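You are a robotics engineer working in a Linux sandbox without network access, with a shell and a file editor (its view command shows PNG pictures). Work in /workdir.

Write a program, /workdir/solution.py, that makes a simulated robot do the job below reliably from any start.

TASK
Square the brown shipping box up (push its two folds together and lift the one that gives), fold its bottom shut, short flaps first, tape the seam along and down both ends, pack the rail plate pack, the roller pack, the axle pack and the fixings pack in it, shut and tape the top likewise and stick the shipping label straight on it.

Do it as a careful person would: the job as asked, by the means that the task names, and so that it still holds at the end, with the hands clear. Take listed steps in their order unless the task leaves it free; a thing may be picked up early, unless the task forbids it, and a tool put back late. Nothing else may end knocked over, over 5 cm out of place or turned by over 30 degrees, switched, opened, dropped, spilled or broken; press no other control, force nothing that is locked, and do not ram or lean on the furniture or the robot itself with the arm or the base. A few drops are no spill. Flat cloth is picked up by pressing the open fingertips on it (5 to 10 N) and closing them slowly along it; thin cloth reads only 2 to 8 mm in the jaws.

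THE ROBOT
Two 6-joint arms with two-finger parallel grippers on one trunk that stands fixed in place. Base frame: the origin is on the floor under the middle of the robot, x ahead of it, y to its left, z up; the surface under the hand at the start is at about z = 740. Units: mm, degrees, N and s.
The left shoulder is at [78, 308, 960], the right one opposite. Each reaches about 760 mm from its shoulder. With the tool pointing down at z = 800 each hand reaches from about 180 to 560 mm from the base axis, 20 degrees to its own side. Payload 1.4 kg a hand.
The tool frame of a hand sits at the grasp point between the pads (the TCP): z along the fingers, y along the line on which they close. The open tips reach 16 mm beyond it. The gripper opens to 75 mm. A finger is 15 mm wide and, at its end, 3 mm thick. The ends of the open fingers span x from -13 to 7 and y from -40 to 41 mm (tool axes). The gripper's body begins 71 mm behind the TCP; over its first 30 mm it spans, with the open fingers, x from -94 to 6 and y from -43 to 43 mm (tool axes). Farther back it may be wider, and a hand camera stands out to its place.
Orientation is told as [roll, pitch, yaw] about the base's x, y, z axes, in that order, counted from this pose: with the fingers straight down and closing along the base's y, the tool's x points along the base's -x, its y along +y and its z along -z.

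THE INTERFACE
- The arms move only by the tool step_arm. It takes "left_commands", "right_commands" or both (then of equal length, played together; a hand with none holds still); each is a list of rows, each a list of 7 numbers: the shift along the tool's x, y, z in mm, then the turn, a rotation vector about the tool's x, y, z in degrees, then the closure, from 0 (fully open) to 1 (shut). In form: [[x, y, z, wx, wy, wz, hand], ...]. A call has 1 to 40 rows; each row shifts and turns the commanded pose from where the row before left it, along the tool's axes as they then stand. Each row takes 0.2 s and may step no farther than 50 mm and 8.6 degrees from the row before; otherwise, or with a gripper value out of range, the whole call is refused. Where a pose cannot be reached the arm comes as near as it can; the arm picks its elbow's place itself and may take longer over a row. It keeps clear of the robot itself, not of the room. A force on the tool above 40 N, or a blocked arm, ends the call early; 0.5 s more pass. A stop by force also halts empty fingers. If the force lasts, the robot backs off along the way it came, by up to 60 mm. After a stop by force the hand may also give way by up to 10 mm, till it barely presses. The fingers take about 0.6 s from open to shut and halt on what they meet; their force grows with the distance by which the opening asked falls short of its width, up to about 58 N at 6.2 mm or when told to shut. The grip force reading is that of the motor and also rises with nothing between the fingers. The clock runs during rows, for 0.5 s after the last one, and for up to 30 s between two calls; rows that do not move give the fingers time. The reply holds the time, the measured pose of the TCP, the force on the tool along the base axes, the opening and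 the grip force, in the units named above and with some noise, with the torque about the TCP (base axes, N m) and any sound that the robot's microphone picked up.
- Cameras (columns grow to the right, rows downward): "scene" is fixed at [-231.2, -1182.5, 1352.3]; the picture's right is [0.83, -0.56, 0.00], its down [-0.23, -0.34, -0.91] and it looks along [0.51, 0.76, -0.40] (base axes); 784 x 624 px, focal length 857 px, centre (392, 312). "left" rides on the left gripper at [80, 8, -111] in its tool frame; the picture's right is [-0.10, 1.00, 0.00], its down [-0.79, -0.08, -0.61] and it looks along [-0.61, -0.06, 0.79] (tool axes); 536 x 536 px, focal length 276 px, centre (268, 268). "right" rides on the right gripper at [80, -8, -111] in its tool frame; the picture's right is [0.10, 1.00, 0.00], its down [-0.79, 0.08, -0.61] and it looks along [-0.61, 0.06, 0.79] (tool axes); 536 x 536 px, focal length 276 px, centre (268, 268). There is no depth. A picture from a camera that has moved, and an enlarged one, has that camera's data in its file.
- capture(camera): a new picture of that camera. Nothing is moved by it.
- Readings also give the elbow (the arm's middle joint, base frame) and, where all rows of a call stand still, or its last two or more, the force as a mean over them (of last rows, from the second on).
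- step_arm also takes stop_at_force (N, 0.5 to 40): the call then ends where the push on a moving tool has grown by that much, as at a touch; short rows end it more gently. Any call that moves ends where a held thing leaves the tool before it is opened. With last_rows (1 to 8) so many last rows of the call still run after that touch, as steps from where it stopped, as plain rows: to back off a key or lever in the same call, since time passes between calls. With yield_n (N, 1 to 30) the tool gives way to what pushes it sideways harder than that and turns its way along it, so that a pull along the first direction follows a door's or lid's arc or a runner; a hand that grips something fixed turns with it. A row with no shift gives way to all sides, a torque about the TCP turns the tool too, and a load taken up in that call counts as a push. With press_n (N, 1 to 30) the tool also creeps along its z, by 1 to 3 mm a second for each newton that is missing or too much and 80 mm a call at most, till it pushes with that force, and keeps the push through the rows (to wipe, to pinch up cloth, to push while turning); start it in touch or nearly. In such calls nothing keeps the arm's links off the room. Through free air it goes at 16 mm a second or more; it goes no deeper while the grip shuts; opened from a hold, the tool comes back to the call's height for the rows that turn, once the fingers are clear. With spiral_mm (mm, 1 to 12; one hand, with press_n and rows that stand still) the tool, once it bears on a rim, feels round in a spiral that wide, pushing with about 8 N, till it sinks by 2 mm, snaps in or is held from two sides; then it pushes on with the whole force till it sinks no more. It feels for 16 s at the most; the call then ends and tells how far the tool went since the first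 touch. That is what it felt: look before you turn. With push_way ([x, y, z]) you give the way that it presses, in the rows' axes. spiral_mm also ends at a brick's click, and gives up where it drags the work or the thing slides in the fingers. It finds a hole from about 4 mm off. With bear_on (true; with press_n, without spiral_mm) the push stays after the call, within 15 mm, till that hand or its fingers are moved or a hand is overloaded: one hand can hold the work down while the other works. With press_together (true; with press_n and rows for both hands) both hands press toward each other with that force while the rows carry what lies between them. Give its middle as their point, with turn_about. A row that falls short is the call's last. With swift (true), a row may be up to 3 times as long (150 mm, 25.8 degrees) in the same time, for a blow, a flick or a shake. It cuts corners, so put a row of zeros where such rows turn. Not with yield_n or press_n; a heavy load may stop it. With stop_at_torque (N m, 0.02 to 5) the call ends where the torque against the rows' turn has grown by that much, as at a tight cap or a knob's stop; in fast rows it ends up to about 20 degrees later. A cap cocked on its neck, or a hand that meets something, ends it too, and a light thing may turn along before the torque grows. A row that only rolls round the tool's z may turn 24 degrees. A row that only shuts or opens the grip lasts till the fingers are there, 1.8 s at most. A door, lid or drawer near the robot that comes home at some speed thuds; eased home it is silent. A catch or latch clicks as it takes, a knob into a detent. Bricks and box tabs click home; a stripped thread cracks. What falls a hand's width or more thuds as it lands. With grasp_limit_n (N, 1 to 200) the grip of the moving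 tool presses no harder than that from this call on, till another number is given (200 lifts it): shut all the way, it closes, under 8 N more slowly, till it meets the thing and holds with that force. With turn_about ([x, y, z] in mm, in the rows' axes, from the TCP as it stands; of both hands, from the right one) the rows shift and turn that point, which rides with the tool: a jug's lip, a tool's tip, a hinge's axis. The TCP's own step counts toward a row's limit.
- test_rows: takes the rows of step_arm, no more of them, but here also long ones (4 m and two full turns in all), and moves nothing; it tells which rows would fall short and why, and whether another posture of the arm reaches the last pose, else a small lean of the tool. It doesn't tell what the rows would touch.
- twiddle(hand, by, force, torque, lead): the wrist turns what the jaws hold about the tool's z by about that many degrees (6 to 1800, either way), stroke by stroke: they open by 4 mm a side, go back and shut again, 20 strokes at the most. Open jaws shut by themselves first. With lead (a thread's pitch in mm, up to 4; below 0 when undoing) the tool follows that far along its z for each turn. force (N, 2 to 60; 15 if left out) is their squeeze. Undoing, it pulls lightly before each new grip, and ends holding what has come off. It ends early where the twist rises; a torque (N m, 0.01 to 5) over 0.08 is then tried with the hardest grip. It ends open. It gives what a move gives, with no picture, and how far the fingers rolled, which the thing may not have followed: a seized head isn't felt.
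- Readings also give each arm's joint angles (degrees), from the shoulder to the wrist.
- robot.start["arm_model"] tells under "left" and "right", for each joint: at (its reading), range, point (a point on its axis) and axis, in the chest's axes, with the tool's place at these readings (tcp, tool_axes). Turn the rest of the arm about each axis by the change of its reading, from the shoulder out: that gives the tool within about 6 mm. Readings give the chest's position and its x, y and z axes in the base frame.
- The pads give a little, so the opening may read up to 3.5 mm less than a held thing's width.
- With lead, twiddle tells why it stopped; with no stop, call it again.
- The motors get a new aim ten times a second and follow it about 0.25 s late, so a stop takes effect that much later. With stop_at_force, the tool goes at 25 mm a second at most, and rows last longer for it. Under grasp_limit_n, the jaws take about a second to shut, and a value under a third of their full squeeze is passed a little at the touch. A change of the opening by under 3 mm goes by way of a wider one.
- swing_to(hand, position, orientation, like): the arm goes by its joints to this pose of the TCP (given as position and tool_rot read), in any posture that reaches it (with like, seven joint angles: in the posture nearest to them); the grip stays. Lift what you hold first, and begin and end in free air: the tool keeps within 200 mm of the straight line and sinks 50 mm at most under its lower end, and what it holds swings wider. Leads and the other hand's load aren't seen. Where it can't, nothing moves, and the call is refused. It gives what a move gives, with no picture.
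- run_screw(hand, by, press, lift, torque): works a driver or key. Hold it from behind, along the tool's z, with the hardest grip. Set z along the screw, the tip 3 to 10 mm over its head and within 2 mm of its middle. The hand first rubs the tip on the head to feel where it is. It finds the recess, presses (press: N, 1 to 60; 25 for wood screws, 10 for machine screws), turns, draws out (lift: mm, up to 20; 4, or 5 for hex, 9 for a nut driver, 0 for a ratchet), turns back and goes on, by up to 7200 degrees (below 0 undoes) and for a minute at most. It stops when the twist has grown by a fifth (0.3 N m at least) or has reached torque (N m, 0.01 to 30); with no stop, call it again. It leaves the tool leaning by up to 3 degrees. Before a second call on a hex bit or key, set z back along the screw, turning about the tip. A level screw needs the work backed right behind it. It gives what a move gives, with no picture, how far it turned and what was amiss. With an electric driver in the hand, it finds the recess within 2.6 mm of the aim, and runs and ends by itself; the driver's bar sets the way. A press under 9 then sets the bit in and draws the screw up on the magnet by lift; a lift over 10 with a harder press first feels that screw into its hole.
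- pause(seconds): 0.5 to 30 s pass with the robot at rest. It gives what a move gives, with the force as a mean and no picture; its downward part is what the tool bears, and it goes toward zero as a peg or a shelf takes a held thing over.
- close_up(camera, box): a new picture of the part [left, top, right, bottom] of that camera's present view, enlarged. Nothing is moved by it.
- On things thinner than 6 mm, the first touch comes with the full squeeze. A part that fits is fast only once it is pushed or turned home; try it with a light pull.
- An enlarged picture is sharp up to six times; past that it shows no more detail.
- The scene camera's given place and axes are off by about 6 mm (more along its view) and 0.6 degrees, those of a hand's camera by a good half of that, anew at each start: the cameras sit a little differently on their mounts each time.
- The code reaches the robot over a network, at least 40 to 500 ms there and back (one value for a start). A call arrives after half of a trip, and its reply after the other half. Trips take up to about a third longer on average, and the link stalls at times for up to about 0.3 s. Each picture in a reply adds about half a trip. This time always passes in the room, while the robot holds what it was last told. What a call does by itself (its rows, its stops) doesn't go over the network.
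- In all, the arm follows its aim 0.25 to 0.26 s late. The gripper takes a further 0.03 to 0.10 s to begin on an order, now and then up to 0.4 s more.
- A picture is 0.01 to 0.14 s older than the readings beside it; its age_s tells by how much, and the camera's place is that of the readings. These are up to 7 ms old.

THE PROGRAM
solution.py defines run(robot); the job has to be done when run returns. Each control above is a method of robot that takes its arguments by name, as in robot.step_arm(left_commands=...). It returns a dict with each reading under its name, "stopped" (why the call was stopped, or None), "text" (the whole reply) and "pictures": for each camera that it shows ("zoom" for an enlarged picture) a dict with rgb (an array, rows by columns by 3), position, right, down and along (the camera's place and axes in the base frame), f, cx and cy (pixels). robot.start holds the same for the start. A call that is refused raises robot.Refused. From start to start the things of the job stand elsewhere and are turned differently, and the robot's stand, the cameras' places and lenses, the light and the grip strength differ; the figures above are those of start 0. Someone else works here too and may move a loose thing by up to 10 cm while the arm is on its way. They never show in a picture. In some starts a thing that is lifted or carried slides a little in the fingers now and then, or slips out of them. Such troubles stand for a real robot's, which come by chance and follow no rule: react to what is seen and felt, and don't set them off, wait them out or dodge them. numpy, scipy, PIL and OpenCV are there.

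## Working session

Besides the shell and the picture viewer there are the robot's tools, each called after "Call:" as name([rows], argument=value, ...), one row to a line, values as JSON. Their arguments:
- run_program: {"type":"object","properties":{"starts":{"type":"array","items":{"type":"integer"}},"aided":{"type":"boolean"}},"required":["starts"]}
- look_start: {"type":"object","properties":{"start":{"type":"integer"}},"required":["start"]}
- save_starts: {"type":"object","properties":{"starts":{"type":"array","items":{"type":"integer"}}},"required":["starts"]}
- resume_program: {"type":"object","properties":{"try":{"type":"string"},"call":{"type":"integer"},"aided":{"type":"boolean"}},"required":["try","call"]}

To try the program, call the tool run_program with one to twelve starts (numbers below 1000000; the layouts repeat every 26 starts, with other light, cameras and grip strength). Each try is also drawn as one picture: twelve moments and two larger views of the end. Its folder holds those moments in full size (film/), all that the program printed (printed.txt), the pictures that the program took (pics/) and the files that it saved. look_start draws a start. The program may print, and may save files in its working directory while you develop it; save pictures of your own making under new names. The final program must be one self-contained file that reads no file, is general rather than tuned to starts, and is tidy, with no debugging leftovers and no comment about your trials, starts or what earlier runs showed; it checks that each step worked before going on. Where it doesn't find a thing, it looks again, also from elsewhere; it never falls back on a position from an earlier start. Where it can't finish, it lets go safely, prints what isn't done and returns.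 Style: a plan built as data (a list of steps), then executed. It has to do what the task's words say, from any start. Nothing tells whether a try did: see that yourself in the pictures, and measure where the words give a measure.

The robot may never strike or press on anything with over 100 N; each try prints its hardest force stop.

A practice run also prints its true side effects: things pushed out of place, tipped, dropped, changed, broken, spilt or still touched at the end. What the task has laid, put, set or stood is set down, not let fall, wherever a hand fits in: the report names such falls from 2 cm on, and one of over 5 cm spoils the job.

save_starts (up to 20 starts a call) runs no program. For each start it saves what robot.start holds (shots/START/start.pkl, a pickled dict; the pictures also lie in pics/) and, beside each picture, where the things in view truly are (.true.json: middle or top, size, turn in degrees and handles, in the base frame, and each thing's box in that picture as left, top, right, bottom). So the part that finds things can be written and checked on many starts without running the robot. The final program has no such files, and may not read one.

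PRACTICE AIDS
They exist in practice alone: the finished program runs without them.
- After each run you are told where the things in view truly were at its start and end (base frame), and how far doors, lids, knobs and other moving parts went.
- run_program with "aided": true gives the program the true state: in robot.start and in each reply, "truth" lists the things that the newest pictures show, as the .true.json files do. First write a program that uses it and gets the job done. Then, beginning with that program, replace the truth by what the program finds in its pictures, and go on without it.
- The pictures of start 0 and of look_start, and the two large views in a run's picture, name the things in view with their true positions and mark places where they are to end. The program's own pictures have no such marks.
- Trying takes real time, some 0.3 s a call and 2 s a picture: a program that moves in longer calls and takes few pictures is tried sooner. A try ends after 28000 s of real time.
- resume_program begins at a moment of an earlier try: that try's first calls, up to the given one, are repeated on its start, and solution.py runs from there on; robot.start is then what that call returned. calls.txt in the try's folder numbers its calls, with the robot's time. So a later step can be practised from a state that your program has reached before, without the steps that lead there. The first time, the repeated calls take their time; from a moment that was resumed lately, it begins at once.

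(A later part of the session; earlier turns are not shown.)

```bash
cd /workdir; cat src/a_geom.py src/b_body.py
```

```text
import math

import cv2
import numpy as np
from scipy.optimize import least_squares
from scipy.spatial.transform import Rotation

# ---------------------------------------------------------------- geometry
# Poses are 4 x 4 matrices in the base frame; lengths are mm, angles degrees.

SIDES = ("left", "right")
TABLE = 740.0
EX, EY, EZ = np.eye(3)
TOOL_DOWN = np.diag([-1.0, 1.0, -1.0])


def vec(*values):
    return np.array(values, float)


def norm(v):
    return math.hypot(*v)


def unit(v):
    return np.asarray(v, float) / max(norm(v), 1e-9)


def sin(angle):
    return math.sin(math.radians(angle))


def cos(angle):
    return math.cos(math.radians(angle))


def heading(v):
    return math.degrees(math.atan2(v[1], v[0]))


def wrap(angle, period=360.0):
    return (angle + period / 2) % period - period / 2


def turn(axis, angle):
    return from_rotvec(unit(axis) * angle)


def from_rotvec(w):
    return cv2.Rodrigues(np.radians(np.asarray(w, float)))[0]


def to_rotvec(rot):
    return np.degrees(Rotation.from_matrix(rot).as_rotvec())


def pose(point=(0, 0, 0), rot=None):
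    m = np.eye(4)
    m[:3, 3] = point
    if rot is not None:
        m[:3, :3] = rot
    return m


def small_pose(six):
    return pose(six[:3], from_rotvec(six[3:]))


def flat_pose(x, y, z, yaw):
    return pose((x, y, z), turn(EZ, yaw))


def inverse(m):
    return pose(-m[:3, :3].T @ m[:3, 3], m[:3, :3].T)


def apply(m, points):
    return np.asarray(points, float) @ m[:3, :3].T + m[:3, 3]


def shifted(m, by):
    return pose(m[:3, 3] + by, m[:3, :3])


def blend(a, b, share):
    w = to_rotvec(a[:3, :3].T @ b[:3, :3])
    return pose(a[:3, 3] + share * (b[:3, 3] - a[:3, 3]), a[:3, :3] @ from_rotvec(share * w))


def gap(a, b):
    """Distance and angle between two poses."""
    return norm(a[:3, 3] - b[:3, 3]), norm(to_rotvec(a[:3, :3].T @ b[:3, :3]))


def tool_axes(along, closing):
    """Tool orientation with the fingers along one direction, closing as nearly as can be along another."""
    z = unit(along)
    y = unit(np.asarray(closing, float) - np.dot(closing, z) * z)
    return np.column_stack([np.cross(y, z), y, z])


def pointing(lean_x, lean_y, roll):
    """Tool pointing down and toward +x and +y by two angles; at roll 0 it closes along x with its camera toward -y."""
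    along = unit((math.tan(math.radians(lean_x)), math.tan(math.radians(lean_y)), -1))
    return turn(along, -roll) @ tool_axes(along, -EX)


def level(v):
    return vec(v[0], v[1], 0)


def ramp(value, at, gives):
    return float(np.interp(value, at, gives))


# ---------------------------------------------------------------- the arms
# Joints: base, shoulder, elbow, wrist pitch, wrist yaw, roll; both arms are counted in the same sense.

ARM_BASE = {"left": vec(60, 300, 960), "right": vec(60, -300, 960)}
SHOULDER_OUT, UPPER_ARM, FOREARM, FOREARM_RISE, WRIST_LINK = 20.0, 264.0, 245.0, 60.0, 74.0
WRIST_IN_TOOL = vec(-44.0, 0.0, -166.3)
TIP = vec(-1, 0, 16)
JOINT_LOW = vec(-148, -88, 2, -88, -88, -118)
JOINT_HIGH = vec(148, 118, 175, 88, 88, 118)
JOINT_ZERO = vec(0, 0, 90, 0, 0, 0)
ARM_CHAIN = [(vec(0, 0, 0), EZ), (vec(SHOULDER_OUT, 0, 0), EY), (vec(0, 0, UPPER_ARM), EY),
             (vec(FOREARM, 0, FOREARM_RISE), EY), (vec(WRIST_LINK, 0, 0), EZ), (vec(0, 0, 0), EX)]
TOOL_ON_WRIST = pose((166.3, 0, -44.0), np.array([[0, 0, 1.0], [0, 1, 0], [-1, 0, 0]]))
GIVE = np.degrees(1 / vec(80, 80, 80, 10, 10, 10))  # degrees per N m by which a joint trails its command
MOST_LEAD = 88.0  # an arm that trails its command by much more counts as blocked
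FLEX = vec(0, 0.03, 0.17, 0.15, 1.0, 1.5)  # degrees per N m by which a link bends, unseen by the readings

# An arm is a set of balls: x, y, z in the tool frame, and radius.
FINGER_BALLS = np.array([(3, 1, 13, 3), (-6, 1, 13, 3), (2, 2, -5, 5), (-22, 2, -5, 5), (0, 6, -25, 8),
                         (-42, 5, -25, 8), (-3, 13, -46, 11), (-48, 13, -46, 11), (-86, 4, -46, 9)], float)
HAND_BALLS = np.array([(-44, 0, -90, 35), (-44, 0, -128, 33), (-44, 0, -166, 37), (-20, 35, -66, 16),
                       (-20, -35, -66, 16), (-68, 35, -66, 16), (-68, -35, -66, 16), (88, 0, -120, 19),
                       (55, 0, -110, 9), (20, 0, -100, 9)], float)
FINGER_COUNT = 2 * len(FINGER_BALLS)
HAND_COUNT = FINGER_COUNT + len(HAND_BALLS)
ARM_COUNT = HAND_COUNT + 12


def solve_joints(tool):
    """Joint angles for a tool pose, given from the arm's base, and how far the arm is from full stretch."""
    wrist = apply(tool, WRIST_IN_TOOL)
    base = heading(wrist)
    plane = turn(EZ, base)
    along = plane.T @ tool[:3, 2]
    yaw = math.degrees(math.asin(min(1.0, max(-1.0, along[1]))))
    dip = wrap(heading((along[0], -along[2])) - 45) + 45
    out = math.hypot(wrist[0], wrist[1]) - SHOULDER_OUT - WRIST_LINK * cos(dip)
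    up = wrist[2] + WRIST_LINK * sin(dip)
    span, fore = math.hypot(out, up), math.hypot(FOREARM, FOREARM_RISE)
    used = min(max(span, 20.0), UPPER_ARM + fore - 0.01)
    inner = math.degrees(math.acos((UPPER_ARM ** 2 + used ** 2 - fore ** 2) / (2 * UPPER_ARM * used)))
    shoulder = heading((up, out)) - inner
    fore_dip = heading((FOREARM, FOREARM_RISE)) - heading(vec(out, up) - UPPER_ARM * vec(sin(shoulder), cos(shoulder)))
    roll_frame = (plane @ turn(EY, dip) @ turn(EZ, yaw)).T @ tool[:3, 1]
    joints = vec(base, shoulder, 90 + fore_dip - shoulder, dip - fore_dip, yaw, heading(roll_frame[1:]))
    return joints, UPPER_ARM + fore - span


def chain(base, joints):
    """Tool pose, and a point and the direction of each joint's axis."""
    m, points, axes = base, [], []
    for (offset, axis), angle in zip(ARM_CHAIN, joints - JOINT_ZERO):
        m = m @ pose(offset, from_rotvec(axis * angle))
        points.append(m[:3, 3])
        axes.append(m[:3, :3] @ axis)
    return m @ TOOL_ON_WRIST, np.array(points), np.array(axes)


def torques(points, axes, at, force):
    """Torque (N m) about each joint of a force that acts at a point."""
    return np.sum(np.cross(at - points, force) * axes, axis=1) / 1000


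def sag(joints):
    """How far the links bend under their own weight."""
    tool, points, axes = chain(np.eye(4), joints)
    masses = [(6, 7, apply(tool, (-38, 0, -95))), (4, 4, points[4]), (3, 6.5, points[3]), (2, 11.5, points[2])]
    total = np.zeros(6)
    for count, weight, at in masses:
        arm = at - points[:count]
        total[:count] += weight * (arm[:, 0] * axes[:count, 1] - arm[:, 1] * axes[:count, 0]) / 1000
    return FLEX * total


class Load:
    """What a hand holds: its weight, and its centre and balls in the tool frame."""

    def __init__(self, weight=0.0, centre=(0, 0, 0), balls=()):
        self.weight, self.centre, self.balls = weight, vec(*centre), np.array(balls, float).reshape(-1, 4)


class Arm:
    """One arm. Its errors are: six joint offsets, the shift and tilt of its base, and those of its camera."""

    def __init__(self, side):
        self.side, self.outward = side, -1.0 if side == "left" else 1.0
        self.opening, self.load = 75.0, Load()
        self.set_errors(np.zeros(18))

    def set_errors(self, errors):
        self.errors = errors
        self.base = pose(ARM_BASE[self.side]) @ small_pose(errors[6:12])

    def joints(self, tool):
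        return solve_joints(inverse(self.base) @ tool)[0]

    def tool(self, joints):
        return chain(self.base, joints)[0]

    def true_pose(self, read):
        joints = solve_joints(shifted(read, -ARM_BASE[self.side]))[0] + self.errors[:6]
        return self.tool(joints + sag(joints))

    def read_pose(self, true):
        joints = self.joints(true)
        return chain(pose(ARM_BASE[self.side]), joints - sag(joints) - self.errors[:6])[0]

    def strain(self, tool, force, at):
        """The joint angles at a pose, and their torques when a point of the tool exerts a force."""
        joints = self.joints(tool)
        _, points, axes = chain(self.base, joints)
        return joints, torques(points, axes, apply(tool, at), np.asarray(force, float))

    def pressing(self, tool, force, at=TIP):
        """The pose to ask for so that the soft arm, standing at the tool pose, exerts a force with one of its points."""
        joints, torque = self.strain(tool, force, at)
        lead = GIVE * torque
        return self.tool(joints + lead / max(1.0, gap(tool, self.tool(joints + lead))[0] / MOST_LEAD))

    def against_load(self, tool, give):
        """The pose that results where each joint yields to lifting the load by so many degrees per N m."""
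        if not self.load.weight:
            return tool
        joints, torque = self.strain(tool, self.load.weight * EZ, self.load.centre)
        return self.tool(joints + give * torque)

    def shape(self, tool, opening=None):
        """The balls of the arm (fingers, hand, links, load), and the room left to its limits and to itself."""
        joints, slack = solve_joints(inverse(self.base) @ tool)
        _, points, axes = chain(self.base, joints)
        shoulder, elbow, pitch, wrist = points[1:5]
        finger = FINGER_BALLS + (0, (self.opening if opening is None else opening) / 2, 0, 0)
        hand = np.vstack([np.stack([finger, finger * (1, -1, 1, 1)], axis=1).reshape(-1, 4), HAND_BALLS])
        bend = elbow + turn(axes[1], joints[1] + joints[2] - 90) @ EZ * FOREARM_RISE
        links = [(*(wrist + 55 * axes[4]), 34), (*(wrist + 82 * axes[4]), 35), (*pitch, 42)]
        links += [(*(pitch + share * (bend - pitch)), 34) for share in (0.25, 0.5, 0.75, 1.0)]
        links += [(*(elbow + share * (shoulder - elbow)), radius)
                  for share, radius in ((0, 50), (0.3, 38), (0.55, 38), (0.8, 40), (1, 50))]
        balls = np.vstack([moved_balls(tool, hand), links, moved_balls(tool, self.load.balls)])
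        carried = np.delete(balls, np.s_[HAND_COUNT:ARM_COUNT], axis=0)
        read = joints - self.errors[:6]
        spare = min(np.min(read - JOINT_LOW), np.min(JOINT_HIGH - read), slack / 2, between(carried, np.array(links[-4:])) - 10)
        return balls, float(spare)


# ---------------------------------------------------------------- room
# Everything that is not an arm is a block: a pose and three half sizes.

def moved_balls(frame, balls):
    return np.column_stack([apply(frame, balls[:, :3]), balls[:, 3]])


def between(some, others):
    """Room between two sets of balls."""
    return float(np.min(np.linalg.norm(some[:, None, :3] - others[:, :3], axis=2) - some[:, 3:] - others[:, 3]))


def block(frame, low, high):
    low, high = vec(*low), vec(*high)
    return frame @ pose((low + high) / 2), (high - low) / 2


def clearances(balls, blocks):
    """Room between each ball and the nearest block; below zero inside one."""
    if not blocks:
        return np.full(len(balls), 999.0)
    frames, halves = np.array([b[0] for b in blocks]), np.array([b[1] for b in blocks])
    beyond = np.abs((balls[None, :, :3] - frames[:, None, :3, 3]) @ frames[:, :3, :3]) - halves[:, None]
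    return (np.linalg.norm(np.maximum(beyond, 0), axis=2) + np.minimum(beyond.max(axis=2), 0)).min(axis=0) - balls[:, 3]


TABLE_BLOCK = block(np.eye(4), (-300, -1500, 0), (1500, 1500, TABLE))
STAND_BLOCKS = [block(np.eye(4), (-400, -450, 0), (115, 450, 860)), block(np.eye(4), (-100, -70, 0), (70, 70, 1700))]
```

```bash
cd /workdir; cat src/c_rig.py src/d_things.py
```

```text
# ---------------------------------------------------------------- moving

class Trouble(Exception):
    """A step did not go as it should."""


def tip_at(point, axes, at=TIP):
    """The tool pose that has these axes and puts one of the tool's points at a place."""
    return pose(np.asarray(point, float) - axes @ at, axes)


def posture_room(arm, cases, opening, enough=-1e9):
    """The least room over cases of a tool pose, blocks and maybe the other arm's balls; the fingertips may touch."""
    least = 99.0
    for tool, blocks, *others in cases:
        balls, spare = arm.shape(tool, opening)
        room = clearances(balls, blocks)
        least = min(least, 2 * spare, room[FINGER_COUNT:ARM_COUNT].min(), 2 * room[8:FINGER_COUNT].min() + 18, 4 * room[4:8].min() + 40,
                    *(between(balls, other) - 10 for other in others))
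        if least < enough:
            break
    return least


def best_posture(arm, cases, spans, opening=0.0, tries=100):
    """Seeks the numbers whose cases leave an arm ample room; spans holds the least, the usual and the most of each."""
    chance, (low, usual, high) = np.random.default_rng(0), np.array(spans, float).T

    def merit(numbers, enough=-1e9):
        oddness = 4 * norm((numbers - usual) / (high - low))
        return min(30, posture_room(arm, cases(*numbers), opening, enough + oddness)) - oddness

    found = []
    for numbers in [usual] + sorted(chance.uniform(low, high, (tries, len(low))), key=lambda seed: -merit(seed, -40))[:2]:
        best = merit(numbers)
        for spread in np.linspace(0.16, 0.01, tries):
            trial = np.clip(numbers + (high - low) * chance.normal(0, spread, len(low)) * (chance.random(len(low)) < 0.6), low, high)
            gained = merit(trial, best)
            if gained > best:
                numbers, best = trial, gained
        found.append((numbers, best))
    return max(found, key=lambda pair: pair[1])


def choose(arm, cases, spans, opening=0.0, tries=100):
    numbers, room = best_posture(arm, cases, spans, opening, tries)
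    if room < -8:
        raise Trouble("the %s arm has no room for this" % arm.side)
    return numbers


class Rig:
    """Moves the arms. Poses given to it and by it are true ones; it turns them into what the motors read."""

    def __init__(self, robot):
        self.robot, self.reply = robot, robot.pause(seconds=0.5)
        self.left, self.right = self.arms = Arm("left"), Arm("right")
        self.command, self.aim, self.squeeze = {}, {}, {}
        for arm in self.arms:
            arm.opening = self.width(arm)
            self.squeeze[arm] = self.reply[arm.side + "_finger_force"] > 8
            self.take_over(arm)

    def other(self, arm):
        return self.right if arm is self.left else self.left

    def read(self, arm):
        roll, pitch, yaw = self.reply[arm.side + "_tool_rot"]
        return pose(self.reply[arm.side + "_position"], turn(EZ, yaw) @ turn(EY, pitch) @ turn(EX, roll) @ TOOL_DOWN)

    def at(self, arm):
        return arm.against_load(arm.true_pose(self.read(arm)), -FLEX)

    def tip(self, arm):
        return apply(self.at(arm), TIP)

    def force(self, arm):
        return vec(*self.reply[arm.side + "_wrist_force"])

    def width(self, arm):
        return self.reply[arm.side + "_width"]

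    def take_over(self, arm):
        self.command[arm], self.aim[arm] = self.read(arm), self.at(arm)

    def wait(self, seconds):
        self.reply = self.robot.pause(seconds=seconds)

    def rows(self, arm, poses):
        """Rows that lead an arm through poses, and the last command."""
        before, rows = self.command[arm], []
        closure = 1.0 if self.squeeze[arm] else min(1.0, max(0.0, 1 - arm.opening / 75))
        for tool in poses:
            step = inverse(before) @ arm.read_pose(arm.against_load(tool, GIVE + FLEX))
            six = np.append(step[:3, 3], to_rotvec(step[:3, :3]))
            six /= max(1.0, norm(six[:3]) / 49.5, norm(six[3:]) / 8.5)
            rows.append([float(value) for value in six] + [closure])
            before = before @ small_pose(six)
        return rows, before

    def in_steps(self, paths, speed, spin):
        """The paths of the arms, cut into equally many rows."""
        paths = {arm: [self.aim[arm]] + (path if isinstance(path, list) else [path]) for arm, path in paths.items()}
        length = max(len(path) for path in paths.values())
        paths = {arm: path + path[-1:] * (length - len(path)) for arm, path in paths.items()}
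        fine = {arm: [] for arm in paths}
        for i in range(1, length):
            gaps = np.max([gap(path[i - 1], path[i]) for path in paths.values()], axis=0)
            count = max(1, math.ceil(max(gaps / (0.2 * speed, 0.2 * spin))))
            for arm, path in paths.items():
                fine[arm] += [blend(path[i - 1], path[i], (k + 1) / count) for k in range(count)]
        return fine

    def move(self, paths, speed=100.0, spin=30.0, rest=0, **options):
        """Leads arms along straight lines through poses; paths maps each arm to a pose or a list of them."""
        fine = {arm: path + path[-1:] * rest for arm, path in self.in_steps(paths, speed, spin).items()}
        for first in range(0, max(len(path) for path in fine.values()), 40):
            commands = {}
            for arm, path in fine.items():
                commands[arm.side + "_commands"], self.command[arm] = self.rows(arm, path[first:first + 40])
                self.aim[arm] = path[first:first + 40][-1]
            self.reply = self.robot.step_arm(**commands, **options)
            if self.reply["stopped"] or "out of reach" in self.reply["text"]:
                for arm in fine:
                    self.take_over(arm)
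                raise Trouble(self.reply["stopped"] or "a pose was out of reach")

    def jaws(self, arm, opening, rest=2):
        arm.opening, self.squeeze[arm] = opening, False
        self.move({arm: self.aim[arm]}, rest=rest)

    def grip(self, arm, force):
        """Shuts the jaws on something and tells their width."""
        self.squeeze[arm] = True
        self.move({arm: self.aim[arm]}, rest=4, grasp_limit_n=force)
        arm.opening = self.width(arm)
        return arm.opening

    def settle(self, arm, goal):
        """Makes up for what a free hand trails by; returns that correction, to be put before later poses."""
        trim = goal @ inverse(self.at(arm)) @ self.aim[arm] @ inverse(goal)
        if gap(trim @ goal, goal)[0] > 25:
            raise Trouble("a hand is held back by something")
        self.move({arm: trim @ goal}, speed=40, rest=1)
        return trim

    def room(self, arm, tool, blocks, others=None):
        """The least room that an arm has at a pose."""
        balls, spare = arm.shape(tool)
        room = min(4 * spare, clearances(balls, blocks).min())
        return room if others is None else min(room, between(balls, others) - 15)

    def route(self, arm, goal, blocks, margin=18.0):
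        """Poses on a free way to a goal, or None."""
        others = self.other(arm).shape(self.at(self.other(arm)))[0]
        ends = [self.aim[arm], goal]
        rooms = [self.room(arm, end, blocks, others) for end in ends]
        if rooms[1] < 0:
            return None

        def roomy(tool):
            room = self.room(arm, tool, blocks, others)
            return room >= margin or any(room >= there - 3 + 0.15 * np.dot(gap(tool, end), (1, 2)) for end, there in zip(ends, rooms))

        def spread(a, b):
            return [a + (b - a) * share for share in np.linspace(0, 1, int(np.max(np.abs(b - a) * (3, 3, 3, 2, 2, 1)) / 7) + 2)[1:]]

        def free(a, b):
            points = spread(a, b)
            return all(roomy(arm.tool(joints)) for joints in points[::-4] + points)

        trees = [[[arm.joints(end)]] for end in ends]
        chance = np.random.default_rng(0)
        for attempt in range(-1, 240):
            side = attempt % 2
            way = trees[side][0]
            if attempt >= 0:
                way = trees[side][0 if attempt < 8 else chance.integers(len(trees[side]))]
                tool = arm.tool(way[-1])
                if attempt < 8:
                    step = arm.joints(shifted(tool, (60 * EZ, 130 * EZ, -70 * tool[:3, 2], 200 * EZ - 60 * EX)[attempt // 2]))
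                else:
                    step = way[-1] + chance.uniform(0, 0.6) * (trees[1 - side][0][0] - way[-1]) + chance.normal(0, 18, 6) - (0, 10, 0, 0, 0, 0)
                if not free(way[-1], step):
                    continue
                way = way + [step]
                trees[side].append(way)
            for rest in sorted(trees[1 - side], key=lambda other: norm(other[-1] - way[-1]))[:3]:
                if free(way[-1], rest[-1]):
                    whole = rest + way[::-1] if side else way + rest[::-1]
                    return [arm.tool(joints) for a, b in zip(whole, whole[1:]) for joints in spread(a, b)]
        return None

    def travel(self, arm, goal, blocks, opening=None, speed=220.0):
        """Takes one arm through free air to a pose."""
        if opening is not None:
            arm.opening, self.squeeze[arm] = opening, False
        way = self.route(arm, goal, blocks) or self.route(arm, goal, blocks, margin=6.0)
        if way is None:
            raise Trouble("there is no free way for the %s arm" % arm.side)
        self.move({arm: way}, speed=speed, spin=40, rest=1)


# ---------------------------------------------------------------- the things

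CARD, FLAP = 3.5, 85.0
HALF_LENGTH, HALF_WIDTH, HALF_DEPTH = 120.0, 85.0, 50.7  # from the box's middle to its creases
END_WALL = HALF_LENGTH + CARD
# A flap: the way its wall faces, that wall's distance from the middle, half the flap's width, and how much lower it is creased.
FLAPS = {"left": (180, HALF_LENGTH, 82, CARD), "right": (0, HALF_LENGTH, 82, CARD),
         "far": (90, HALF_WIDTH, 117, 0), "near": (-90, HALF_WIDTH, 117, 0)}
FLAT_ENDS = (-HALF_LENGTH - 2, HALF_LENGTH + 2 * HALF_WIDTH)
PACKS = {"rail plate": vec(155, 43, 28), "roller": vec(82, 44, 30), "axle": vec(74, 40, 22), "fixings": vec(70, 46, 34)}
LABEL, LABEL_HEIGHT = vec(76, 114), 75.0
GUN_HEIGHT = 29.0
GUN_BALLS = np.array([(0, 0, 15, 13), (0, 0, -15, 13), (-35, 15, 0, 28), (-80, 60, 0, 32), (-104, 85, 0, 32),
                      (-128, 60, 0, 32), (-104, 35, 0, 32), (-230, 36, 0, 18), (-275, 36, 0, 18)], float)


class Box:
    """The opened box. Its frame lies on the table under its middle, x along it to the right and y away from the robot.

    The upper flaps are those on top or, while it lies on a wall, those toward the robot; 0 is open and 90 shut.
    """

    def __init__(self, frame, lying=True, upper=None, lower=None, skew=0.0):
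        self.frame, self.lying, self.skew = frame, lying, skew
        self.upper, self.lower = dict(upper or dict.fromkeys(FLAPS, 0.0)), dict(lower or dict.fromkeys(FLAPS, 0.0))

    def moved(self, frame, tumbled=False):
        """The box at another place; tumbled, it has rolled away from the robot by a quarter turn."""
        if tumbled and not self.lying:
            return Box(frame, True, self.lower, self.upper, -self.skew)
        return Box(frame, self.lying and not tumbled, self.upper, self.lower, self.skew)

    @property
    def height(self):
        return HALF_WIDTH + CARD if self.lying else HALF_DEPTH + (CARD if self.lower["near"] > 45 else FLAP)

    @property
    def top(self):
        return self.height + HALF_DEPTH + CARD

    @property
    def middle(self):
        return self.frame @ pose(self.height * EZ, turn(EX, 90 * self.lying))

    def flap(self, name, angle, lower=False):
        """The frame of a flap: on its crease, with x out of its outer face and z toward its edge."""
        facing, distance, _, drop = FLAPS[name]
        wall = self.middle @ pose(rot=turn(EX, 180 * lower)) @ pose((HALF_DEPTH - drop) * EZ, turn(EZ, facing))
        return wall @ pose(distance * EX, turn(EY, -angle))

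    def blocks(self, **angles):
        blocks = []
        for name, (_, _, half, drop) in FLAPS.items():
            blocks.append(block(self.flap(name, 0), (0, -half - 6, drop - 2 * HALF_DEPTH), (CARD, half + 6, drop)))
            for frame in (self.flap(name, angles.get(name, self.upper[name])), self.flap(name, self.lower[name], lower=True)):
                blocks.append(block(frame, (0, -half, 0), (CARD, half, FLAP)))
        return blocks


class Scene:
    """Where the things were last seen or put.

    The flat box's frame lies under the middle of its long wall on the left; a pack's is its middle, with x along it; the
    gun's is its roller, with x toward the nose and y toward the blade; the feeder's lies under its label, with y along that.
    """

    def __init__(self):
        self.edge = self.flat = self.box = self.gun = self.gun_home = self.feeder = None
        self.packs, self.packed = {}, {}

    def blocks(self, *without):
        """What stands in the arms' way."""
        blocks = STAND_BLOCKS + [TABLE_BLOCK]
        if self.feeder is not None:
            blocks.append(block(self.feeder, (-60, -34, 0), (60, 86, LABEL_HEIGHT + 1)))
            blocks.append(block(pose((self.feeder[0, 3] + 90, 0, TABLE), turn(EY, 15)), (0, -900, 0), (200, 900, 300)))
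            if "label" not in without:
                blocks.append(block(self.feeder, (*-LABEL / 2, LABEL_HEIGHT - 2), (*LABEL / 2, LABEL_HEIGHT + 2)))
        if self.gun is not None and "gun" not in without:
            blocks.append(block(self.gun, (-160, -12, -GUN_HEIGHT), (12, 114, GUN_HEIGHT)))
            blocks.append(block(self.gun, (-290, 26, -16), (-160, 46, 16)))
        if self.box is not None and "box" not in without:
            blocks += self.box.blocks()
        return blocks + [(frame, PACKS[name] / 2) for name, frame in self.packs.items() if name not in without]
```

```bash
cd /workdir; cat src/k_square.py src/l_carry.py src/m_flaps.py
```

```text
# ---------------------------------------------------------------- squaring the box up

TIP_CORNERS = np.array([(x, y, 0) for x in (-7, 7) for y in (-3, 3)], float)
WEDGE = vec(-45, 0, -23)  # the hollow of the fingers' sloping edge
UPRIGHT, OVERBENT = 97, 135


def touching(point, normal, axes):
    """The pose in which the shut fingertips touch a surface at a point."""
    return tip_at(point + normal * np.max(TIP_CORNERS @ axes.T @ -normal), axes)


def rising_fold(angle):
    """Where the right fold is, in the flat box's frame, when the short walls stand at an angle."""
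    return vec(HALF_LENGTH + 2 * HALF_WIDTH * cos(angle) + CARD * sin(angle), 0, CARD + (2 * HALF_WIDTH + 2) * sin(angle))


def tube_blocks(flat, angle):
    half = HALF_DEPTH + FLAP
    blocks = [block(flat @ pose((u, 0, CARD), turn(EY, -angle)), (0, -half, -CARD), (2 * HALF_WIDTH, half, CARD))
              for u in (-HALF_LENGTH, HALF_LENGTH)]
    return blocks + [block(flat @ pose(rising_fold(angle)), (-2 * END_WALL, -half, -CARD), (0, half, 0))]


def backing_pose(flat, angle, away, up, lean_y, roll):
    """The left fingertips stand on the table behind the left fold, and lean back as the wall rises."""
    axes = pointing(ramp(angle, (25, 70), (30, 45)), lean_y, roll)
    return flat @ touching(vec(FLAT_ENDS[0] - 5 - away, 0, up), EZ, axes)


def lifting_pose(flat, angle, hook, away, up, lean_x, lean_y, late_x, late_y):
    """The right fingers carry the fold on their flat side (hook 0), roll round (1) and take it in their hollow (2).

    Also tells with which of their points they touch it."""
    rolled, depth = min(hook, 1), ramp(angle, (20, 60), (CARD, 24))
    axes = pointing(lean_x + rolled * (late_x - lean_x), lean_y + rolled * (late_y - lean_y), 90 * rolled)
    beside = vec(-1 - 28 * sin(90 * rolled), (2 + 0.3 * depth) * cos(90 * rolled), TIP[2] - depth)
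    contact = beside + (hook - rolled) * (WEDGE - beside)
    return flat @ tip_at(rising_fold(angle) + (away, 0, up + (1 - rolled) * 7 * abs(sin(lean_y))), axes, contact), contact


def shove_needed(scene):
    """How far to the right the box must go so that it clears the feeder when it leans over."""
    feeder = moved_balls(scene.feeder, np.array([(x, y, z, 12) for x in np.linspace(-55, 55, 6) for y in np.linspace(-50, 80, 7)
                                                 for z in (30, 65)]))
    for shove in range(0, 121, 15):
        if all(clearances(feeder, tube_blocks(scene.flat @ pose(shove * EX), angle)).min() > 15 for angle in (UPRIGHT, 115, OVERBENT)):
            break
    return shove


def plan_squaring(job):
    left, right = job.rig.arms
    blocks, flat = job.scene.blocks(), job.scene.flat
    shoved = flat @ pose(shove_needed(job.scene) * EX)
    backs = [(frame, angle, away, blocks + tube_blocks(frame, angle)) for frame, angle, away in ((flat, UPRIGHT, 0), (flat, 0, 15), (shoved, UPRIGHT, 0))]
    lifts = [(frame, angle, hook, away, blocks + tube_blocks(frame, angle)) for frame, angle, hook, away in
             ((flat, 0, 0, 20), (flat, 55, 0, 0), (flat, UPRIGHT, 0, 0), (flat, UPRIGHT, 2, 0), (shoved, OVERBENT, 2, 0), (shoved, 85, 2, 15))]
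    backing = choose(left, lambda *lean: [(backing_pose(*case[:3], 0, *lean), case[3]) for case in backs], [(-10, 10, 35), (-8, 0, 8)])
    lifting = choose(right, lambda *lean: [(lifting_pose(*case[:4], 0, *lean)[0], case[4]) for case in lifts],
                     [(-4, 0, 4), (-10, 12, 35), (-22, 0, 15), (-15, 0, 15)])
    return backing, lifting, shoved


def square_box(job):
    """Pushes the two folds together, lifts the right one, and holds the walls past square until their creases have set."""
    rig, scene = job.rig, job.scene
    left, right = rig.arms
    back_lean, lift_lean, shoved = plan_squaring(job)

    def backing(angle, away=0, up=0):
        return backing_pose(scene.flat, angle, away, up, *back_lean)

    def lifting(angle, hook=0, push=0, down=0, away=0, up=0):
        tool, contact = lifting_pose(scene.flat, angle, hook, away, up, *lift_lean)
        return right.pressing(tool, -push * scene.flat[:3, 0] - down * EZ, contact)

    def squeeze(*stages):
        rig.move({left: [left.pressing(backing(angle), 0.8 * push * scene.flat[:3, 0] - ramp(push, (3, 12), (3, 8)) * EZ)
                         for angle, _, push, _ in stages], right: [lifting(*stage) for stage in stages]}, speed=80, spin=40, rest=1)

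    blocks = scene.blocks() + tube_blocks(scene.flat, 0)
    rig.travel(left, backing(0, 15, 50), blocks, 0)
    rig.travel(right, lifting(0, away=20, up=50), blocks, 0)
    rig.move({left: [backing(0, 12, 4), backing(0, 0, 2)], right: [lifting(0, away=18), lifting(0, away=6, up=-1)]}, speed=60)
    squeeze((0, 0, 0, 1), (0, 0, 12, 1.5), (8, 0, 16, 0), (8, 0, 20, 0))
    squeeze(*[(angle, 0, ramp(angle, (8, 15, 30, 50, 70), (20, 16, 10, 6.5, 4.5)), 0) for angle in (*range(10, 95, 5), UPRIGHT)])
    squeeze(*[(UPRIGHT, hook, 4, 0) for hook in (0.25, 0.5, 0.75, 1)])
    right.opening = 55
    squeeze((UPRIGHT, 1, 4, 0), (UPRIGHT, 2, 4, 2))
    if gap(scene.flat, shoved)[0]:
        rig.move({left: left.pressing(backing(UPRIGHT, 2, 10), 4 * shoved[:3, 0])})
        scene.flat = shoved
        rig.move({left: left.pressing(backing(UPRIGHT, 2, 10), 5 * shoved[:3, 0]), right: lifting(UPRIGHT, 2, 4, 2)}, speed=60)
    rig.move({right: lifting(UPRIGHT + 3, 2, 3, 7)}, rest=1)
    rig.move({left: [backing(UPRIGHT, 2, 5), backing(UPRIGHT, 25, 25), backing(UPRIGHT, 130, 130)]})
    rig.move({right: [lifting(angle, 2, ramp(angle, (100, OVERBENT), (3, 1.5)), 6.5) for angle in range(100, OVERBENT + 1, 5)]}, speed=60, rest=1)
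    rig.wait(20)
    rig.move({right: [lifting(angle, 2) for angle in range(OVERBENT, 84, -5)] + [lifting(85, 2, away=15)]}, speed=80)
    scene.box, scene.flat = Box(scene.flat), None


# ---------------------------------------------------------------- carrying and turning the box
# The box hangs between the shut left fingertips, a pivot, and the open right ones, which turn it.

CLAMP_FORCE, CLAMP_POINT, TUMBLE_HEIGHT = 8.0, vec(6, 0, 16), 190.0


def pivot_pose(axle, away, lean_x, lean_y, roll):
    return axle @ touching(-(END_WALL + away) * EX, -EX, pointing(lean_x, lean_y, roll))


def fork_pose(axle, away, cone, sweep):
    across = vec(0, cos(sweep), -sin(sweep))
    along, side = across * sin(cone) - EX * cos(cone), -across * cos(cone) - EX * sin(cone)
    return axle @ tip_at((END_WALL + away) * EX, np.column_stack([side, np.cross(along, side), along]), CLAMP_POINT)


def plan_carry(job, goal, tumble):
    """The stages of a move of the box, as frames on its axle with its turn; the hands' poses for them; the room left."""
    left, right = job.rig.arms
    box, blocks = job.scene.box, job.scene.blocks("box")
    after, angle = box.moved(goal, tumble), 90.0 * tumble
    first, last = (box.height, after.height) if tumble else [max(box.height, 72.0)] * 2
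    lifted = TUMBLE_HEIGHT if tumble else first + (4 if job.scene.packed else 22)
    stages = [(shifted(blend(box.frame, goal, share), lifted * EZ), share * angle) for share in np.linspace(0, 1, 7)]
    stages = [(shifted(box.frame, first * EZ), 0.0), *stages, (shifted(goal, last * EZ), angle)]
    checks = [(stages[i], away, blocks + state.blocks()) for i, state in ((0, box), (-1, after)) for away in (0, 40)]
    checks += [(stages[i], 0, blocks) for i in (1, 4, 7)]

    def fork_cases(cone, sweep):
        for (axle, turned), away, near in checks:
            tool = fork_pose(axle, away, cone, sweep + turned)
            yield tool, near
            if near is blocks:
                yield right.pressing(tool, -CLAMP_FORCE * axle[:3, 0]), []

    pivot, left_room = best_posture(left, lambda *lean: [(pivot_pose(axle, away, *lean), near) for (axle, _), away, near in checks],
                                    [(38, 50, 62), (-25, 15, 45), (-50, 0, 50)], tries=40)
    (cone, sweep), right_room = best_posture(right, fork_cases, [(22, 32, 48 if tumble else 82), (-15, 60 - 40 * tumble, 110)], 75, tries=40)

    def hands(stage, away=0.0, force=0.0):
        axle, turned = stage
        return {left: left.pressing(pivot_pose(axle, away, *pivot), force * axle[:3, 0]),
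                right: right.pressing(fork_pose(axle, away, cone, sweep + turned), -force * axle[:3, 0], CLAMP_POINT)}

    return stages, hands, min(left_room, right_room)


def together(moments):
    """Turns a list of poses by arm into lists of poses by arm."""
    return {arm: [moment[arm] for moment in moments] for arm in moments[0]}


def carry_box(job, goal, tumble=False):
    rig, scene = job.rig, job.scene
    stages, hands, room = plan_carry(job, goal, tumble)
    if room < -6:
        raise Trouble("the arms have no room to move the box")
    for arm, tool in hands(stages[0], 40).items():
        rig.travel(arm, tool, scene.blocks(), 75 * (arm is rig.right))
    rig.move(together([hands(stages[0]), hands(stages[0], 0, CLAMP_FORCE)]), speed=60, rest=1)
    rig.move(together([hands(stage, 0, CLAMP_FORCE) for stage in stages[1:-1]]), speed=90, spin=22)
    axle, turned = stages[-1]
    rig.move(hands((shifted(axle, -2 * EZ), turned), 0, CLAMP_FORCE), speed=60, rest=1)
    rig.move(together([hands(stages[-1]), hands(stages[-1], 40)]), speed=60)
    scene.box = scene.box.moved(goal, tumble)


# ---------------------------------------------------------------- folding the flaps

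FINGER_EDGES = [(vec(x, 3 * side, 16), vec(slope_x, slope_y * side, -1))
                for x, slope_x, slope_y in ((7, 0, 0.32), (-8, -0.6, 0.2)) for side in (1, -1)]
SHORT_REST, LONG_REST = 90.0, 53.0  # where creased flaps spring back to


def divider(box, at=0.0, above=0.0):
    """An imagined wall across the top of the box that keeps two hands apart."""
    return block(box.frame, (at - 3, -200, box.top + above), (at + 3, 200, box.top + 200))


def short_flap_pose(box, arm, angle, away, early, late, lean_y, roll, aside):
    flap = box.flap(arm.side, angle)
    axes = box.frame[:3, :3] @ pointing(-arm.outward * ramp(angle, (0, 120), (early, late)), lean_y, roll * arm.outward)
    return touching(apply(flap, (CARD + away, aside, ramp(angle, (0, 60, 140), (58, 62, 70)))), flap[:3, 0], axes)


def fold_short_flaps(job):
    """Bends both short flaps deep into the box, against each other, so that they come to rest level."""
    rig, box = job.rig, job.scene.box
    blocks, postures = job.scene.blocks("box") + [divider(box)], {}
    for arm in rig.arms:
        checks = [(angle, away, blocks + box.blocks(**{arm.side: angle})) for angle, away in ((140, 0), (90, 0), (0, 0), (0, 35))]
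        postures[arm] = choose(arm, lambda *posture: [(short_flap_pose(box, arm, angle, away, *posture), near) for angle, away, near in checks],
                               [(30, 40, 55), (18, 26, 36), (-8, 5, 20), (45, 85, 100), (-25, 0, 25)])
        rig.travel(arm, short_flap_pose(box, arm, 0, 35, *postures[arm]), job.scene.blocks(), 0)

    def bend(stages):
        rig.move({arm: [arm.pressing(short_flap_pose(box, arm, angle, away, *postures[arm]), -force * box.flap(arm.side, angle)[:3, 0])
                        for angle, away, force in stages] for arm in rig.arms}, rest=1)

    bend([(angle, 0, ramp(angle, (0, 40, 90, 110), (0, 2.4, 2.4, 3.5))) for angle in range(0, 141, 10)])
    bend([(140, 0, 6)])
    rig.wait(12)
    bend([(120, 0, 0), (100, 0, 0), (80, 0, 0), (60, 0, 0), (40, 40, 0)])
    box.upper.update(left=SHORT_REST, right=SHORT_REST)


def long_flap_pose(box, arm, name, angle, away, along, *posture, depth=20.0):
    """The pose in which the side of the fingers bears on a long flap's edge, and the way in which they push it."""
    early, late = np.reshape(posture, (2, 3))
    lean_x, lean_y, roll = early + ramp(angle, (15, 90), (0, 1)) * (late - early * (1, 1, 0))
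    axes = box.frame[:3, :3] @ pointing(-arm.outward * lean_x, lean_y, roll)
    wall, flap = box.flap(name, 0)[:3, :3], box.flap(name, angle)
    slope = max(angle, *(heading((wall.T @ axes @ way)[::-2] * (1, -1)) for _, way in FINGER_EDGES))
    normal = wall @ vec(cos(slope), 0, sin(slope))
    corner = min((corner for corner, _ in FINGER_EDGES), key=lambda corner: normal @ axes @ corner)
    edge = apply(flap, (CARD, 0, FLAP)) + along * box.frame[:3, 0]
    return tip_at(edge + wall @ vec(sin(slope), 0, -cos(slope)) * depth + away * normal, axes, corner), -normal


def plan_long_flap(job, arm, name, along, *others):
    box, blocks = job.scene.box, job.scene.blocks("box")
    checks = [(angle, away, depth, blocks + box.blocks(**{name: angle}) + [divider(box, -60 * arm.outward, 90)] * (angle > 80))
              for angle, away, depth in ((0, 0, 20), (90, 0, 20), (0, 25, 20), (15, 0, 36), (50, 0, 20))]

    def cases(*posture):
        for angle, away, depth, near in checks:
            tool, push = long_flap_pose(box, arm, name, angle, away, along, *posture, depth=depth)
            too_steep = max(0.0, -push[2] - sin(32)) if angle == 0 else 0.0
            yield shifted(tool, -EZ * (200 * too_steep + 20 * (too_steep > 0))), near, *others

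    posture = choose(arm, cases, [(-10, 25, 60), (-30, 10, 50), (-120, 0, 120), (0, 30, 55), (-10, 15, 45), (-50, 0, 50)], tries=250)
    return lambda angle, away=0: long_flap_pose(box, arm, name, angle, away, along, *posture)


def push_long_flap(job, arm, name, way, brace):
    """Folds a long flap with no more force than it takes; brace gives the other hand's pose for the force to be met."""
    rig, box = job.rig, job.scene.box
    other, force, angle = rig.other(arm), 3.5, 0.0
    rig.move({arm: way(0)[0], other: brace(np.zeros(3))}, speed=70, rest=1)
    frame, anchor = box.frame, rig.tip(other)
    for _ in range(24):
        push = way(min(angle + 6, 90))[1] * force
        rig.move({arm: arm.pressing(way(min(angle + 12, 92))[0], push), other: brace(-level(push))}, speed=70, rest=1)
        box.frame = shifted(frame, frame[:3, 1] * (frame[:3, 1] @ (rig.tip(other) - anchor)))
        out, _, up = apply(inverse(box.flap(name, 0)), rig.tip(arm))
        before, angle = angle, heading((up, -out)) + heading((math.hypot(out, up), 7))
        force = min(16.0, max(2.5, force + ramp(angle - before, (2, 10, 14, 22), (1.8, 0, 0, -1.8))))
        if angle > 86:
            box.upper[name] = 90.0
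            return
    raise Trouble("the %s flap does not fold" % name)


def fold_long_flaps(job):
    """The left hand folds the far flap while the right backs the box, then holds it down while the right folds the near one."""
    rig, scene, box = job.rig, job.scene, job.scene.box
    left, right = rig.arms
    blocks = scene.blocks()
    far = plan_long_flap(job, left, "far", -20)
    swept = np.vstack([left.shape(far(angle)[0], 0)[0] for angle in (0, 50, 90)])
    wall = box.flap("near", 0)

    def backing(away, *lean):
        return touching(apply(wall, (CARD + away, -20, -14)), wall[:3, 0], box.frame[:3, :3] @ pointing(*lean))

    lean = choose(right, lambda *lean: [(backing(away, *lean), blocks, swept) for away in (0, 30)], [(-50, -15, 10), (40, 52, 65), (-90, 0, 90)])
    box.upper["far"] = 90.0
    near = plan_long_flap(job, right, "near", 15, left.shape(far(90)[0], 0)[0])
    box.upper["far"] = 0.0
    rig.travel(right, backing(30, *lean), blocks, 0)
    rig.travel(left, far(0, 25)[0], blocks, 0)
    push_long_flap(job, left, "far", far, lambda force: right.pressing(backing(0, *lean), force))
    down = far(90)[0]
    rig.move({left: left.pressing(down, -18 * EZ), right: [backing(25, *lean), near(0, 20)[0]]})
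    push_long_flap(job, right, "near", near, lambda force: left.pressing(down, 0.8 * force - 18 * EZ))
    ways = {left: far, right: near}
    rig.move({arm: arm.pressing(way(90)[0], -9 * EZ) for arm, way in ways.items()})
    rig.wait(15)
    rig.move({arm: [way(70)[0], way(50)[0], way(45, 30)[0]] for arm, way in ways.items()})
    box.upper.update(far=LONG_REST, near=LONG_REST)
```

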